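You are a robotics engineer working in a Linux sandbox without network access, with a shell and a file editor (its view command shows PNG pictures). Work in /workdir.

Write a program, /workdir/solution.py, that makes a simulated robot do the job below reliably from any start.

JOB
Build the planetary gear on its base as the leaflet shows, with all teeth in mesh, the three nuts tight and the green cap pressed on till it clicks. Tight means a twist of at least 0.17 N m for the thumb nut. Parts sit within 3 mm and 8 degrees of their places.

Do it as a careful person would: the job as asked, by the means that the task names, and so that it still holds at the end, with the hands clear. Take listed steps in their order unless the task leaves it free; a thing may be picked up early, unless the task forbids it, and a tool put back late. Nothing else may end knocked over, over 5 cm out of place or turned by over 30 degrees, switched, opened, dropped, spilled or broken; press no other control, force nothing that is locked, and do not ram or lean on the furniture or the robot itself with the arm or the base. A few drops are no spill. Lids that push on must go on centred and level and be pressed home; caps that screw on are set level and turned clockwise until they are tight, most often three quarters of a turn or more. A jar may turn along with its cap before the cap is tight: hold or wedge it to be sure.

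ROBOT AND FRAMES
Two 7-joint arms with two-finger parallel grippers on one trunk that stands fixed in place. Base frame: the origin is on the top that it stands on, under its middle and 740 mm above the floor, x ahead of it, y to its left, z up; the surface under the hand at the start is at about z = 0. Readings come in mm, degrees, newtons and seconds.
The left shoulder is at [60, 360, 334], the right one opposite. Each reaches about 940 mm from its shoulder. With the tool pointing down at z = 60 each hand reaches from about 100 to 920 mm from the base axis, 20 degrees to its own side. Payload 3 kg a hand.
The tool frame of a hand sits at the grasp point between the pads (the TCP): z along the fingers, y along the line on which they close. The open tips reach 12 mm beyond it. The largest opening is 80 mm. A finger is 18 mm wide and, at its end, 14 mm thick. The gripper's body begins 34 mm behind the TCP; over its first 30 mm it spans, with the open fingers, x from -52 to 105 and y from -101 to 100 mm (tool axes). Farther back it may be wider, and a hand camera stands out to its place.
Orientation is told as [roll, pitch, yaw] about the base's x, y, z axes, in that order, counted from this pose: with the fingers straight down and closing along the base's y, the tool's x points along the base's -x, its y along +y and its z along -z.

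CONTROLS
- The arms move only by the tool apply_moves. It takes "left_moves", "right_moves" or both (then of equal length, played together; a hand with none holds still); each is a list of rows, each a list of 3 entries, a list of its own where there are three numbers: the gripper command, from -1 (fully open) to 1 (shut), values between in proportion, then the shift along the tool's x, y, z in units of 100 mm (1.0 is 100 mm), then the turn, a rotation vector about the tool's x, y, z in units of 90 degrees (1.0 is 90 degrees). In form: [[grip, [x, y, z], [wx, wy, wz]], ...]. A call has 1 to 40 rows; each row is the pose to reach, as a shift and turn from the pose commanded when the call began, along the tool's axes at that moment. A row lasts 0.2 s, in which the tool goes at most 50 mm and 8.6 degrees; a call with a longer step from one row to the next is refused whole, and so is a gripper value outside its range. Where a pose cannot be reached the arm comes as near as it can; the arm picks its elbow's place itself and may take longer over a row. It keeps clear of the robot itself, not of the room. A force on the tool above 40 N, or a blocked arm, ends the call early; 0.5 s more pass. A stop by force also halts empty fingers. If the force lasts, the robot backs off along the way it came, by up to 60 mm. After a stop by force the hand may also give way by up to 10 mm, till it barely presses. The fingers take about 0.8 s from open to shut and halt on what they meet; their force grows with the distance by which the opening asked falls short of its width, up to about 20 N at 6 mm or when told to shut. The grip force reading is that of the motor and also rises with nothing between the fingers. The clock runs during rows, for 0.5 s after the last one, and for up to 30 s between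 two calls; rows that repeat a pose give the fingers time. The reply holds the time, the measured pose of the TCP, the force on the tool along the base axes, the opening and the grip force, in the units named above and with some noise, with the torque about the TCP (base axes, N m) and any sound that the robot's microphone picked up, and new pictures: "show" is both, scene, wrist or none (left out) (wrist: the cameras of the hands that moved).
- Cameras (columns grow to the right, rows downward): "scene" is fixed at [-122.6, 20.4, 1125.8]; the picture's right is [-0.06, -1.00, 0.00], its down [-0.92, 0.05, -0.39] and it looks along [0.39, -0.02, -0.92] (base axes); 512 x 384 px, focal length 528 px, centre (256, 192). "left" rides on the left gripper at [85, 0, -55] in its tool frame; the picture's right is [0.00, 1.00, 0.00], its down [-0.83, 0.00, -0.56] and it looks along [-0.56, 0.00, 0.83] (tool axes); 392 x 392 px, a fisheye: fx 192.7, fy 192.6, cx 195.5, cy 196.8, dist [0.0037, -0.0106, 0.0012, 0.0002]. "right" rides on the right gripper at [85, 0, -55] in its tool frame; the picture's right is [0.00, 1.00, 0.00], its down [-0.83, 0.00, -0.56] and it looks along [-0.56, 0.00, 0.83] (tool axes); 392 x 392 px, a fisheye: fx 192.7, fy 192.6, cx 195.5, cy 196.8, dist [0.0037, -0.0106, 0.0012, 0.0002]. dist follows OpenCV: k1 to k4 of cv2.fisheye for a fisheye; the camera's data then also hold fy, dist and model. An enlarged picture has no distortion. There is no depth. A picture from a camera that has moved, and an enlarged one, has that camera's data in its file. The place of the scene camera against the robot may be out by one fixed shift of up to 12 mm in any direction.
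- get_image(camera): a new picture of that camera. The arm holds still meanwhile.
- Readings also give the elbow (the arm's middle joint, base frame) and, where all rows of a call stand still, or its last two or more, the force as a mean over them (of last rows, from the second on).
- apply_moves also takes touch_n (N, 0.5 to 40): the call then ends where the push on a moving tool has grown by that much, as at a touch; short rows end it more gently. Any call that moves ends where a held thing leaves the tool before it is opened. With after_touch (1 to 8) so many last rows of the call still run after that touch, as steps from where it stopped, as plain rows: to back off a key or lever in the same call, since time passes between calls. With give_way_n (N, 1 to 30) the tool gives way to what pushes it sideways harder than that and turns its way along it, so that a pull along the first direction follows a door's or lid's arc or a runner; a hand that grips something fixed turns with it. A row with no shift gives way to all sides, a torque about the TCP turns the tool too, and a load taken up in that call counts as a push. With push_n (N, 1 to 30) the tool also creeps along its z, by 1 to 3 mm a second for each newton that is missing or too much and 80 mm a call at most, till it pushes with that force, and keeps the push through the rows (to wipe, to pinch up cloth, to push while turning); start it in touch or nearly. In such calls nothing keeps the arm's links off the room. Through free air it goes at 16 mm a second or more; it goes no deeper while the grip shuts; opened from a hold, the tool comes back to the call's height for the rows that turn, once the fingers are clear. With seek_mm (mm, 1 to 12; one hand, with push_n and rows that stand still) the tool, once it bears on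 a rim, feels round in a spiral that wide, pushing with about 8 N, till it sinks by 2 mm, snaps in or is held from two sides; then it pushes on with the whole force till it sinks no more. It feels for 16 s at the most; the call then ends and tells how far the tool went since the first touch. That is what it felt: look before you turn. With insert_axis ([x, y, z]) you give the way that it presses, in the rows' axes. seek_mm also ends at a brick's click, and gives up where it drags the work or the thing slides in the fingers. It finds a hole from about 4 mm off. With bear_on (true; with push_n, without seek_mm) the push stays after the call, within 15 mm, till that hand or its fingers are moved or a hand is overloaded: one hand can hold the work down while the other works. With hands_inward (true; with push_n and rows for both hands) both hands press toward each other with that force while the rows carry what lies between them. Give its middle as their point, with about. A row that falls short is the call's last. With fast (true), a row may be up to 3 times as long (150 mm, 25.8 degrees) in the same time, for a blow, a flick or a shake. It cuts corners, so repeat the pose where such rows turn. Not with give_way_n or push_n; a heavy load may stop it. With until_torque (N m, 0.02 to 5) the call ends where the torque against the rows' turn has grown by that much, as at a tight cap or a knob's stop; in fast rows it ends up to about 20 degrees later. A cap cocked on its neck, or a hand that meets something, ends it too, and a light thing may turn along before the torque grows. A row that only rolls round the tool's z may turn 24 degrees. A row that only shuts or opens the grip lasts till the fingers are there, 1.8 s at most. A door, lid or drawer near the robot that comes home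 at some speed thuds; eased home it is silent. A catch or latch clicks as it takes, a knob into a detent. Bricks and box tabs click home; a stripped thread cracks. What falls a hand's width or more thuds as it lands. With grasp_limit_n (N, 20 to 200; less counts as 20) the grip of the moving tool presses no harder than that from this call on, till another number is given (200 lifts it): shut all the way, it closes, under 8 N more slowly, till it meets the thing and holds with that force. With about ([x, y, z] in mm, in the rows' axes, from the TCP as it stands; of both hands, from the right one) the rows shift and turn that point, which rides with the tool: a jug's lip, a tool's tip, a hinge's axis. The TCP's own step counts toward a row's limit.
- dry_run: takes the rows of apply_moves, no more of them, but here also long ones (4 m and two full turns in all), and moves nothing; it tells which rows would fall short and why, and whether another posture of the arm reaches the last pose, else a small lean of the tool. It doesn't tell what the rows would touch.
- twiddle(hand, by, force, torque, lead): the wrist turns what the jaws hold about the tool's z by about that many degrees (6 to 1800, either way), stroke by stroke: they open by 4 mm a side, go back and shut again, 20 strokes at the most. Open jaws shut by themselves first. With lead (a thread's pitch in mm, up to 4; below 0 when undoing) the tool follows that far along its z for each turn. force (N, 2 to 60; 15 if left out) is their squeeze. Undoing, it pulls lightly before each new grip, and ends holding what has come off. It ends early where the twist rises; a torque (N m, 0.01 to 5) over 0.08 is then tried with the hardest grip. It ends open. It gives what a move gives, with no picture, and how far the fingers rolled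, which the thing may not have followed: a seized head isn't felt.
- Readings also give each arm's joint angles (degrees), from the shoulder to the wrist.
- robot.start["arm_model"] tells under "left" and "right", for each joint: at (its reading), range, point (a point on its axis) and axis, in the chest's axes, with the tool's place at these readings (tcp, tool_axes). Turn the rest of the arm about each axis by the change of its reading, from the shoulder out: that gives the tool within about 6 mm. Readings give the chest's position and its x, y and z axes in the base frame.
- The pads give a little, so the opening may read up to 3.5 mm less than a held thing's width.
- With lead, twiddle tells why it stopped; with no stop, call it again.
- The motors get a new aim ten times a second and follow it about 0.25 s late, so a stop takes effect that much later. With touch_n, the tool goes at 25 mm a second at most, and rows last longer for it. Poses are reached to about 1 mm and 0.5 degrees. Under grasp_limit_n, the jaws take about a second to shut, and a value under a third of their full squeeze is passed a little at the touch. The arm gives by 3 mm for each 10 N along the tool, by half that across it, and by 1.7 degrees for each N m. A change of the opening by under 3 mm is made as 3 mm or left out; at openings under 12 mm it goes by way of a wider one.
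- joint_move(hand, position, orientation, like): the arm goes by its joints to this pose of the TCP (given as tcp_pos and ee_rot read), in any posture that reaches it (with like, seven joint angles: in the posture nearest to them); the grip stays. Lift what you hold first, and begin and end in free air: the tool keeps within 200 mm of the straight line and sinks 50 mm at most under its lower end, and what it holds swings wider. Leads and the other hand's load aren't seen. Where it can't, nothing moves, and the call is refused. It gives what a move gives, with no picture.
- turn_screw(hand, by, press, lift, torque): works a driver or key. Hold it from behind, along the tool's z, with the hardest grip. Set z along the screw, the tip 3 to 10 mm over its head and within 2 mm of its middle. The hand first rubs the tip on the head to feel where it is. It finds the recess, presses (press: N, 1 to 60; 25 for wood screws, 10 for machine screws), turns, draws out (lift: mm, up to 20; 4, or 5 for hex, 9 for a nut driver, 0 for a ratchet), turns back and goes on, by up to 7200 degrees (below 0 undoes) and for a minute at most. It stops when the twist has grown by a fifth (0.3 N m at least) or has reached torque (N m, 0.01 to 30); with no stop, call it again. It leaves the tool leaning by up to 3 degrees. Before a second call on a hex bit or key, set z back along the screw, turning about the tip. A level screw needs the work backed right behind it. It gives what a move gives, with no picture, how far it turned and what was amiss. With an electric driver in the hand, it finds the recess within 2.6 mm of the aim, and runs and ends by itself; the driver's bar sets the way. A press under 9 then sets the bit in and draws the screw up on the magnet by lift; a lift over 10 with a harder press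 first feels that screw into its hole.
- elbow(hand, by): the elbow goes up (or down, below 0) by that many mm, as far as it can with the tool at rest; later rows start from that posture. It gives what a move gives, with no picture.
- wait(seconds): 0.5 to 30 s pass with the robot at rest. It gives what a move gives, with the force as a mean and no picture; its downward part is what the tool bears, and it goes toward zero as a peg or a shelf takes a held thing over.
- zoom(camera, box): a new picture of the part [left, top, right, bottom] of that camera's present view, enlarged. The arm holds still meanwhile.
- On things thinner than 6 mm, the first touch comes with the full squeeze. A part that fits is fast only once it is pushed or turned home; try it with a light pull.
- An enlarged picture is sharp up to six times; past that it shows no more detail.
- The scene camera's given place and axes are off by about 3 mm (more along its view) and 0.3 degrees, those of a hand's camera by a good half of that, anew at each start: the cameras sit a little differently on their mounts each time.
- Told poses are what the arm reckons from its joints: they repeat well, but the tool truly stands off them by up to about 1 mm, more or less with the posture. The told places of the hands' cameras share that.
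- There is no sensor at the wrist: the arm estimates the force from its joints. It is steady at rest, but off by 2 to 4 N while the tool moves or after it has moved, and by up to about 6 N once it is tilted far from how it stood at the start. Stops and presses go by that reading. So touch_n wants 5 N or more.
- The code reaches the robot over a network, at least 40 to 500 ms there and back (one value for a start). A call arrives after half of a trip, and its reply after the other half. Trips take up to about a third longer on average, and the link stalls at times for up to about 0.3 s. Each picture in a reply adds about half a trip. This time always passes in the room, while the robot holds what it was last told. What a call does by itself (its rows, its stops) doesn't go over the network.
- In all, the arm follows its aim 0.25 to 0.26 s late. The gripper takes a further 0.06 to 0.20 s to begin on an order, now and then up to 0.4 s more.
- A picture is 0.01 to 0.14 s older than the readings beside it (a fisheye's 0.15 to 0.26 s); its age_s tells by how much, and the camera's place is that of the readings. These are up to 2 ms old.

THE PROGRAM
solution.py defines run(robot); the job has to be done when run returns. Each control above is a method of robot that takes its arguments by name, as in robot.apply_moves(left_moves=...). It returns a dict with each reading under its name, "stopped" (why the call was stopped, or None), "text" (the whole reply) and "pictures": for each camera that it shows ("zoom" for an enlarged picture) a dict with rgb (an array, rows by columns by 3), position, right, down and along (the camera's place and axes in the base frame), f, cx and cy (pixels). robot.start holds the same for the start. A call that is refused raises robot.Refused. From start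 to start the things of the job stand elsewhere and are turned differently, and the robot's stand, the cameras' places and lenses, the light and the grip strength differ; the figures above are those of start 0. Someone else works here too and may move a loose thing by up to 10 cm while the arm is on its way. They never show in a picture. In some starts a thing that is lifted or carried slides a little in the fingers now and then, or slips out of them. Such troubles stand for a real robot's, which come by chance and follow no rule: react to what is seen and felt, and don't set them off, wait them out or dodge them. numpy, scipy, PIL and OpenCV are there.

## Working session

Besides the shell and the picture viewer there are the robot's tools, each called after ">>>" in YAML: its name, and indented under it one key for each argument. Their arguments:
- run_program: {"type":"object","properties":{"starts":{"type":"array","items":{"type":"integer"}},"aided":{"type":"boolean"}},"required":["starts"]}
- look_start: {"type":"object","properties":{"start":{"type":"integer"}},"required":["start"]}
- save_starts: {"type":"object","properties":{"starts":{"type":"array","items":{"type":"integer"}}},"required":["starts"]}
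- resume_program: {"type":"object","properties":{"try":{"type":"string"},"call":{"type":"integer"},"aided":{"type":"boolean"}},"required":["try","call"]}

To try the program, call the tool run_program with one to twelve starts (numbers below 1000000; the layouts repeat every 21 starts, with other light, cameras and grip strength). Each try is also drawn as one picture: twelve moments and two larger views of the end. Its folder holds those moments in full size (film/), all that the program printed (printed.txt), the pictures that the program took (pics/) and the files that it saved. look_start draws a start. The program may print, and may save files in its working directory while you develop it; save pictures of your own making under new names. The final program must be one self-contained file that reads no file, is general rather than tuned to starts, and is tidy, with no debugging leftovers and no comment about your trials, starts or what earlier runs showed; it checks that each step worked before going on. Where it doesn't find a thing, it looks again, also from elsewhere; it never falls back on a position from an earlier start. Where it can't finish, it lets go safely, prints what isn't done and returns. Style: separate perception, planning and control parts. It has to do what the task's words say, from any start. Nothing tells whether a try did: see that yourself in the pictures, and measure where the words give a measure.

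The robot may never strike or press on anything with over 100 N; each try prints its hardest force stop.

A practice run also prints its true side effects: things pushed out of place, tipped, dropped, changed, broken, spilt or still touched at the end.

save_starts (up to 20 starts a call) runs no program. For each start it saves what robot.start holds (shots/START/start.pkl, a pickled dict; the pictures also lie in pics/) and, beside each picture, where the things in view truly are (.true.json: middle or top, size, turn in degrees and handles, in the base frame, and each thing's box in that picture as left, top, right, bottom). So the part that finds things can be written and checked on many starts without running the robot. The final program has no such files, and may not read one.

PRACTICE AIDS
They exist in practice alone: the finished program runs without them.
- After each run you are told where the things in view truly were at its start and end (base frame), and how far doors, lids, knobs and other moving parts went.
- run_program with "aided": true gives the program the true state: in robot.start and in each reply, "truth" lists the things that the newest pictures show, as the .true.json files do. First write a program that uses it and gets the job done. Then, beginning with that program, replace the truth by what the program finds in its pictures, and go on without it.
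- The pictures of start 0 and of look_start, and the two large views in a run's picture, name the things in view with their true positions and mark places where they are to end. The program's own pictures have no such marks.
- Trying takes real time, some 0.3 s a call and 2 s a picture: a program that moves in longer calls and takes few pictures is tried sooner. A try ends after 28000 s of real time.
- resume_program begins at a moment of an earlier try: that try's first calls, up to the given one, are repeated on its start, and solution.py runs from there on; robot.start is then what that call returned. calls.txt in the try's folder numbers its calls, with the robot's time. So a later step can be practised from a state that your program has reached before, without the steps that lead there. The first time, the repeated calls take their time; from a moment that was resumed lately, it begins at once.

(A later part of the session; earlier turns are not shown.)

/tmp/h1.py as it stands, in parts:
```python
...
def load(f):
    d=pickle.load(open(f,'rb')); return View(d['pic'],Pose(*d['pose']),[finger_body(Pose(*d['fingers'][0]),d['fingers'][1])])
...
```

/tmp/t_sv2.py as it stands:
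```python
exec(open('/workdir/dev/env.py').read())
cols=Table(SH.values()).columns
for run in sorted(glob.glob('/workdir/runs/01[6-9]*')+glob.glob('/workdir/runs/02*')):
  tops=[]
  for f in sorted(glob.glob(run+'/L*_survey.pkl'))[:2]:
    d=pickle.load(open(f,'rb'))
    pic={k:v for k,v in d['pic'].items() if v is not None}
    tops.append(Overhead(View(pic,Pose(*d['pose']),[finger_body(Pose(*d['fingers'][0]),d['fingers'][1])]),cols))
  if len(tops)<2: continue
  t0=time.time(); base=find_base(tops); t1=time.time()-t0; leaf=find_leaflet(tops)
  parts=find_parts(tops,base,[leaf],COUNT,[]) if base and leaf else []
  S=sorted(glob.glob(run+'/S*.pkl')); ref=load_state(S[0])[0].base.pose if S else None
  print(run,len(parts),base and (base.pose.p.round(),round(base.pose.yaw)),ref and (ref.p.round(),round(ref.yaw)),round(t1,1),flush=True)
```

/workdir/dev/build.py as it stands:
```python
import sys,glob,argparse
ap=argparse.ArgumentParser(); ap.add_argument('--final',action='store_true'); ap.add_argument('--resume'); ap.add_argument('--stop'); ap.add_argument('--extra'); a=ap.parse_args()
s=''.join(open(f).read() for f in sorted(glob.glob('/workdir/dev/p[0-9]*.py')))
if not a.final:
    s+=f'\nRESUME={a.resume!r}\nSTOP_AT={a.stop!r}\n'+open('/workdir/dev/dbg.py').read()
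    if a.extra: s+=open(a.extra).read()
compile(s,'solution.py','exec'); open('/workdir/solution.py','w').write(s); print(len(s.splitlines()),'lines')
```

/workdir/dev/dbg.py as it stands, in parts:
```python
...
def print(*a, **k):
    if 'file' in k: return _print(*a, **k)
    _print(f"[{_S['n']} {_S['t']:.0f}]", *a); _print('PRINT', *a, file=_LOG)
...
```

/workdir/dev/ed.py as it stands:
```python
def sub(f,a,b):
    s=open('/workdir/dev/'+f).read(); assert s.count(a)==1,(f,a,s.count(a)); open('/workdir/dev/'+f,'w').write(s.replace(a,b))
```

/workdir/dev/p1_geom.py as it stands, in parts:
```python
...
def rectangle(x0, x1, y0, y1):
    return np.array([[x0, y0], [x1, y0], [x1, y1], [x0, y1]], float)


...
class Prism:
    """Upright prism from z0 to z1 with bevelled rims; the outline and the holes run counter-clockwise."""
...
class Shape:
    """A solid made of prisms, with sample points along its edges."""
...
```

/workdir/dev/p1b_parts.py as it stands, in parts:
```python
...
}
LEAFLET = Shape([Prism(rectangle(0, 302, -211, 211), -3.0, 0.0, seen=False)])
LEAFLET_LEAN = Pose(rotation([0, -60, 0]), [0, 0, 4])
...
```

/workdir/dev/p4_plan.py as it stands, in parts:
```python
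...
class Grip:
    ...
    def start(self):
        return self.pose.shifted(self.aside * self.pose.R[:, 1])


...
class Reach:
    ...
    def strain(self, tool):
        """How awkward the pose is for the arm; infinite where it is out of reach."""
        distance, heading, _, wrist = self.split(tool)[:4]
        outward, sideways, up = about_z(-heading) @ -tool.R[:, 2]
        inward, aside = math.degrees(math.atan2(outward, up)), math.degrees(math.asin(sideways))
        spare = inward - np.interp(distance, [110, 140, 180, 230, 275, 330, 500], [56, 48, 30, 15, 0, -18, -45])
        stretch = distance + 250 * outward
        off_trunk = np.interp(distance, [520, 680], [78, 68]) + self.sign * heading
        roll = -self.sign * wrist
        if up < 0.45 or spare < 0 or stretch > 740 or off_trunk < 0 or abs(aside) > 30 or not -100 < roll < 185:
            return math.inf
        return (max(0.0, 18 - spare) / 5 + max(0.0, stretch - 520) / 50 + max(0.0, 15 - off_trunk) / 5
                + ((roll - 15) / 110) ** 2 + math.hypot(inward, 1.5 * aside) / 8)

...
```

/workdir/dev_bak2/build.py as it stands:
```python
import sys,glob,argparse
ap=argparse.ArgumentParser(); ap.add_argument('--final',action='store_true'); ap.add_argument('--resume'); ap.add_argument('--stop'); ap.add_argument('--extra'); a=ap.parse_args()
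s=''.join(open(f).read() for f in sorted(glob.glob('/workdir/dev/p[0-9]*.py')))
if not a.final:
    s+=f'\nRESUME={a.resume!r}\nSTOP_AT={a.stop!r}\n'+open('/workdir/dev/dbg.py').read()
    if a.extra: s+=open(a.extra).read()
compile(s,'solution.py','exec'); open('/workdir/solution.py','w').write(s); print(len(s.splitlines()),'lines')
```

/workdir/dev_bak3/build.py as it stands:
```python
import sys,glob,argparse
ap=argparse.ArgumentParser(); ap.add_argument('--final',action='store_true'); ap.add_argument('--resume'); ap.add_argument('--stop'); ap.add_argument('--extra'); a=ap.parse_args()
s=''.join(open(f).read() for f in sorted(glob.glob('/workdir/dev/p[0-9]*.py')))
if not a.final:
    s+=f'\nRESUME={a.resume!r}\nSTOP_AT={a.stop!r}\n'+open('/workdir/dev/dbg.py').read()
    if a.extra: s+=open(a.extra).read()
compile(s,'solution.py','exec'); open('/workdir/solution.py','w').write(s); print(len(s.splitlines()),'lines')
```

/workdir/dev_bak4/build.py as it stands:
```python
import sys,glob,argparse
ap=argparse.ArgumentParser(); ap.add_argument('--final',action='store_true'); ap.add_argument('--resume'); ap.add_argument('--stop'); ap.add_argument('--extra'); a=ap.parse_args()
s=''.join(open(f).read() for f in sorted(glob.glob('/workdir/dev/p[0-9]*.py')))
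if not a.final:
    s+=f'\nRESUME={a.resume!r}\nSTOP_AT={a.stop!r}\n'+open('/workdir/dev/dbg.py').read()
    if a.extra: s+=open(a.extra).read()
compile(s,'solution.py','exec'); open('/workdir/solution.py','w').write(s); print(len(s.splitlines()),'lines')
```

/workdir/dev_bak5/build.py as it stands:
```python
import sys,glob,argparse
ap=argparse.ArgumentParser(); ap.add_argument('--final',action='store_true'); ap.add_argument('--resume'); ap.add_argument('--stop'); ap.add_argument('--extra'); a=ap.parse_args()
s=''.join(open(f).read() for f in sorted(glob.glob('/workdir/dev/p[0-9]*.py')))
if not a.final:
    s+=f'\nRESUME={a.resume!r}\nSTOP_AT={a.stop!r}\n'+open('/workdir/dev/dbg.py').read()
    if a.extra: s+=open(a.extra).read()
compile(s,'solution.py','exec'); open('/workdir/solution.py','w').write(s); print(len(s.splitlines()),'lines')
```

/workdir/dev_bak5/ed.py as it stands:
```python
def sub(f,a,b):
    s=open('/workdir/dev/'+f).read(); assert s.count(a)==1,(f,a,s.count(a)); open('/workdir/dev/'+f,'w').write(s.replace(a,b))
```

```bash
cd /workdir; cut -c1-330 runs/023_start12/printed.txt | head -24; grep -v dry runs/023_start12/log.txt | tail -14 | cut -c1-250; ls runs/023_start12/pics; python3 - <<'EOF'
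import pickle
d=pickle.load(open('/workdir/shots/12/start.pkl','rb')); print(d['arm_model']['right'])
EOF
```

```text
[3 10] R [258 254  96] 645 72 ok
[3 10] R [258 254  25] 645 72 ok
[3 10] R [258 280  96] 670 73 ok
[3 10] R [258 280  25] 670 73 ok
[3 10] R [258 310  96] 699 74 (row 10: the arm would meet the other arm; short by 80.0 mm and 0.0 degrees; another posture of the arm reaches the last pose)
[3 10] R [258 310  25] 699 74 ok
[3 10] R [230 254  96] 637 75 (row 9: the arm would meet the robot's body; short by 17.0 mm and 0.0 degrees; no clear posture reaches the last pose from here; it does with the tool
[3 10] R [230 254  25] 637 75 (row 8: the arm would meet the robot's body; short by 5.0 mm and 0.0 degrees; no clear posture reaches the last pose from here; it does with the tool 
[3 10] R [200 254  96] 630 77 (row 8: the arm would meet the other arm; short by 33.0 mm and 2.0 degrees; no clear posture reaches the last pose from here; it does with the tool tu
[3 10] R [200 254  25] 630 77 (row 8: the arm would meet the robot's body; short by 29.0 mm and 2.0 degrees; no clear posture reaches the last pose from here; it does with the tool
[3 10] R [170 254  96] 624 80 (row 8: the arm would meet the other arm; short by 69.0 mm and 5.0 degrees; no clear posture reaches the last pose from here)
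[3 10] R [170 254  25] 624 80 (row 8: the arm would meet the robot's body; short by 52.0 mm and 4.0 degrees; no clear posture reaches the last pose from here)
[3 10] R [220 200  96] 583 74 ok
[3 10] R [220 200  25] 583 74 ok
[3 10] R [180 200  96] 573 78 (row 8: the arm would meet the other arm; short by 20.0 mm and 2.0 degrees; no clear posture reaches the last pose from here; it does with the tool tu
[3 10] R [180 200  25] 573 78 (row 9: the arm would meet the robot's body; short by 80.0 mm and 0.0 degrees; no clear posture reaches the last pose from here; it does with the tool
[3 10] R [140 200  96] 566 82 (row 8: the arm would meet the other arm; short by 36.0 mm and 3.0 degrees; no clear posture reaches the last pose from here; it does with the tool tu
[3 10] R [140 200  25] 566 82 (row 8: the arm would meet the other arm; short by 21.0 mm and 2.0 degrees; no clear posture reaches the last pose from here; it does with the tool tu
[3 10] R [180 120  96] 495 76 ok
[3 10] R [180 120  25] 495 76 ok
[3 10] R [140 120  96] 487 81 ok
[3 10] R [140 120  25] 487 81 ok
[3 10] R [300 330  96] 731 71 ok
[3 10] R [300 330  25] 731 71 ok
PRINT L [258 254  96] 225 -28 (row 4: the arm would meet the robot's body; short by 62.0 mm and 12.0 degrees; another posture of the arm reaches the last pose)
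PRINT L [280 254  96] 244 -26 (row 4: the arm would meet the robot's body; short by 26.0 mm and 5.0 degrees; another posture of the arm reaches the last pose)
PRINT L [300 254  96] 262 -24 ok
[4 21]   apply r 31  [257.9, 254.0, 220.1] [-0.2, 0.2, 52.1] F [0.9, 1.3, -2.7] T [-0.02, 0.13, 0.05] o 80.0 q [33, 32, 45, 102, -26, 58, 36]  
PRINT at [257.9 254.  220.1] [32.6, 31.5, 45.4, 102.4, -26.3, 57.5, 36.4] [-231.4   68.6]
[5 24]   apply r 8  [257.8, 254.2, 129.8] [-0.2, 0.2, 52.1] F [-0.6, -0.2, -1.7] T [-0.06, 0.03, 0.16] o 80.0 q [37, 39, 39, 104, -32, 49, 40]  
PRINT at [257.8 254.2 129.8] [36.8, 39.2, 39.4, 103.9, -32.3, 48.9, 39.9] [-234.9   65.1]
[6 28]   apply r 15  [258.7, 253.9, 130.0] [-0.1, 0.0, -72.7] F [-2.6, 0.3, -2.1] T [0.02, -0.18, -0.06] o 31.5 q [17, 62, 69, 101, -64, 66, -181]  
PRINT roll -234.9 None [258.7 253.9 130. ] [16.6, 61.7, 68.9, 101.0, -63.6, 66.3, -180.7]
[7 32]   apply r 17  [258.0, 254.1, 130.1] [0.0, 0.2, 6.8] F [-1.9, 0.9, -3.3] T [-0.22, -0.21, 0.01] o 31.5 q [43, 36, 32, 104, -26, 47, 81]  
PRINT roll 280.0 None [258.  254.1 130.1] [42.7, 36.4, 32.4, 104.5, -25.6, 46.7, 81.1]
[8 36]   apply r 17  [258.5, 254.1, 130.1] [0.0, 0.2, -76.8] F [-1.9, 1.3, -1.7] T [-0.03, -0.34, 0.03] o 31.5 q [16, 62, 69, 101, -64, 66, -176]  
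PRINT roll -276.1 None [258.5 254.1 130.1] [16.4, 62.1, 69.3, 101.0, -64.2, 66.5, -176.4]
[9 36]   get_image {'camera': 'scene'}
000_left.json
000_left.png
000_right.json
000_right.png
000_scene.json
000_scene.png
043_scene.json
043_scene.png
{'at': [32.67, 18.79, 4.67, 89.91, -1.6, 71.38, 37.5], 'range': [[-164.0, 164.0], [-99.0, 99.0], [-164.0, 164.0], [6.0, 174.0], [-164.0, 164.0], [-33.0, 179.0], [-209.0, 119.0]], 'point': [[60.0, -360.0, 0.0], [60.0, -360.0, 0.0], [145.7, -305.1, 299.2], [207.6, -257.4, 272.7], [518.2, -21.1, 228.1], [518.2, -21.1, 228.1], [587.9, 32.5, 121.1]], 'axis': [[0.0, 0.0, 1.0], [-0.5398, 0.8418, 0.0], [0.2712, 0.1739, 0.9467], [-0.6028, 0.7974, 0.0262], [0.7508, 0.5781, -0.3196], [-0.6101, 0.7923, -0.0002], [-0.0001, -0.0003, -1.0]], 'slides': [False, False, False, False, False, False, False], 'tcp': [587.9, 32.5, 21.1], 'tool_axes': [[-1.0, -0.0017, 0.0001], [-0.0017, 1.0, -0.0003], [-0.0001, -0.0003, -1.0]]}
```

View /workdir/runs/023_start12/film.png

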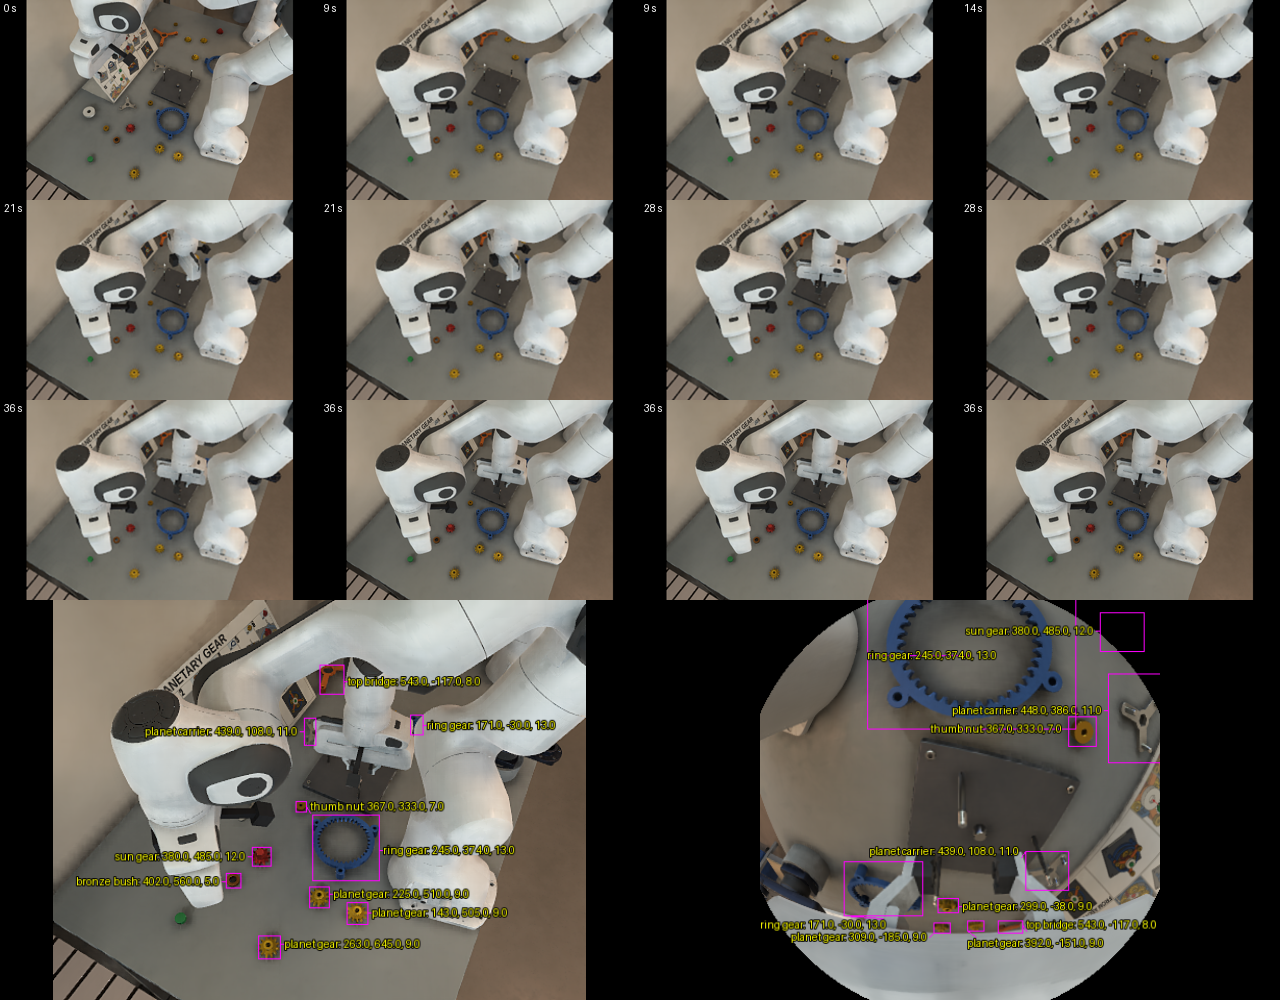

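```bash
cd /workdir/dev; cat > /tmp/e15.py <<'EOF'
from ed import sub
sub('p4_plan.py','off_trunk = np.interp(distance, [520, 680], [78, 68]) + self.sign * heading','off_trunk = np.interp(distance, [500, 660], [80, 73.5]) + self.sign * heading')
sub('p4_plan.py','max(0.0, 15 - off_trunk) / 5','max(0.0, 19 - off_trunk) / 5')
sub('p1b_parts.py','LEAFLET = Shape([Prism(rectangle(0, 302, -211, 211), -3.0, 0.0, seen=False)])','LEAFLET = Shape([Prism(rectangle(0, 302, -211, 211), -100.0, 0.0, seen=False)])    # with the room behind it')
EOF
PYTHONPATH=. python3 /tmp/e15.py; (python3 mock.py 12 -v > /tmp/m12.txt 2>&1;  python3 mock.py 3 7 >> /tmp/m12.txt 2>&1 ) & (python3 /tmp/t_sv2.py | cut -c1-60 > /tmp/sv.txt; python3 mock.py 20 > /tmp/m20.txt) ; wait; cat /tmp/m12.txt /tmp/m20.txt | cut -c1-200; awk '{printf "%s ",$2}' /tmp/sv.txt
```

```text
== layout 12
    bush left cost 8.5 lean 0.0 part tilt 0 -> 0 [402. 560.  14.] [295. 190.  28.]
    carrier 1 left cost 7.4 lean 0.0 part tilt 0 -> 0 [446. 401.  23.] [313. 190.  46.]
    ring 1 left cost 9.3 lean 0 part tilt 0 -> 0 [213. -60.  27.] [349. 165.  41.]
    planet 1c left cost 5.4 lean 0.0 part tilt 0 -> 0 [299. -38.  24.] [313. 159.  53.]
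    planet 1a left cost 7.7 lean 0.0 part tilt 0 -> 0 [263. 645.  24.] [313. 221.  53.]
    planet 1b right cost 8.6 lean 0.0 part tilt 0 -> 0 [ 392. -151.   24.] [259. 190.  53.]
    sun 1 left cost 6.7 lean 0.0 part tilt 0 -> 0 [380. 485.  33.] [295. 190.  61.]
    carrier 2 left cost 7.7 lean 0.0 part tilt 0 -> 0 [463. 118.  23.] [313. 190.  71.]
    ring 2 right cost 18.4 lean 0 part tilt 0 -> 0 [286. 342.  27.] [349. 165.  66.]
    planet 2c left cost 8.5 lean 0.0 part tilt 0 -> 0 [ 309. -185.   24.] [313. 159.  78.]
    relay planet left cost 8.3 lean 36 part tilt 0 -> 0 [225. 510.  27.] [320. 550.  27.]
    landed planet [320. 550.   9.] tilt 0
    planet 2a left cost 8.1 lean 0.0 part tilt 0 -> 0 [320. 550.  24.] [313. 221.  78.]
    relay planet left cost 11.7 lean 51 part tilt 0 -> 0 [145. 508.  27.] [222.  47.  27.]
    landed planet [220.  50.   9.] tilt 0
    planet 2b right cost 10.2 lean 0.0 part tilt 0 -> 0 [220.  50.  24.] [259. 190.  78.]
    relay sun right cost 9.1 lean 36 part tilt 0 -> 0 [ 255. -301.   27.] [ 380. -290.   27.]
    landed sun [ 380. -290.   12.] tilt 0
    sun 2 right cost 7.9 lean 0.0 part tilt 0 -> 0 [ 380. -290.   33.] [295. 190.  86.]
    bridge right cost 8.2 lean 0.0 part tilt 0 -> 0 [ 501. -136.   21.] [278. 161.  85.]
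    nut a left cost 3.4 lean 0.0 part tilt 0 -> 0 [480. 600.  17.] [369. 190.  96.]
    nut c right cost 5.0 lean 0.0 part tilt 0 -> 0 [ 440. -280.   17.] [258. 126.  96.]
    relay nut left cost 4.5 lean 0.0 part tilt 0 -> 0 [367. 333.  17.] [420.  70.  17.]
    landed nut [420.  70.   7.] tilt 0
    nut b right cost 10.8 lean 0.0 part tilt 0 -> 0 [420.  70.  17.] [258. 254.  96.]
    wheel left cost 6.0 lean 0.0 part tilt 0 -> 0 [578. 509.  30.] [295. 190. 103.]
    cap left cost 6.9 lean 0.0 part tilt 0 -> 0 [400. 670.  20.] [295. 190. 115.]
The gear is built.
   sim 1123s calls 429 cpu 29 worst (3.5, 'carrier 1', array([313., 190.,  60.])) ['relay planet', 'relay planet', 'relay sun', 'relay nut']
== layout 3
The gear is built.
   sim 1144s calls 442 cpu 45 worst (1.7, 'relay bush', array([571., 232.,  52.])) ['relay bush', 'relay planet', 'relay planet', 'relay planet', 'relay planet']
== layout 7
The gear is built.
   sim 1078s calls 418 cpu 29 worst (3.5, 'carrier 1', array([286.,   6.,  60.])) ['relay bush', 'relay planet', 'relay planet']
== layout 20
The gear is built.
   sim 1136s calls 436 cpu 17 worst (3.1, 'bush', array([543., 258.,  26.])) ['relay planet', 'relay planet', 'relay planet', 'relay planet']
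19 19 19 19 19 19 19 19 19 19 19 19 19 19 19 19 19 19 19 19 
```

```bash
cd /workdir/dev; rm -rf ../dev_bak6; mkdir ../dev_bak6; cp *.py ../dev_bak6/; python3 build.py; grep -c "x_reach\|DROP RATE" ../solution.py
```

```text
2282 lines
0
```

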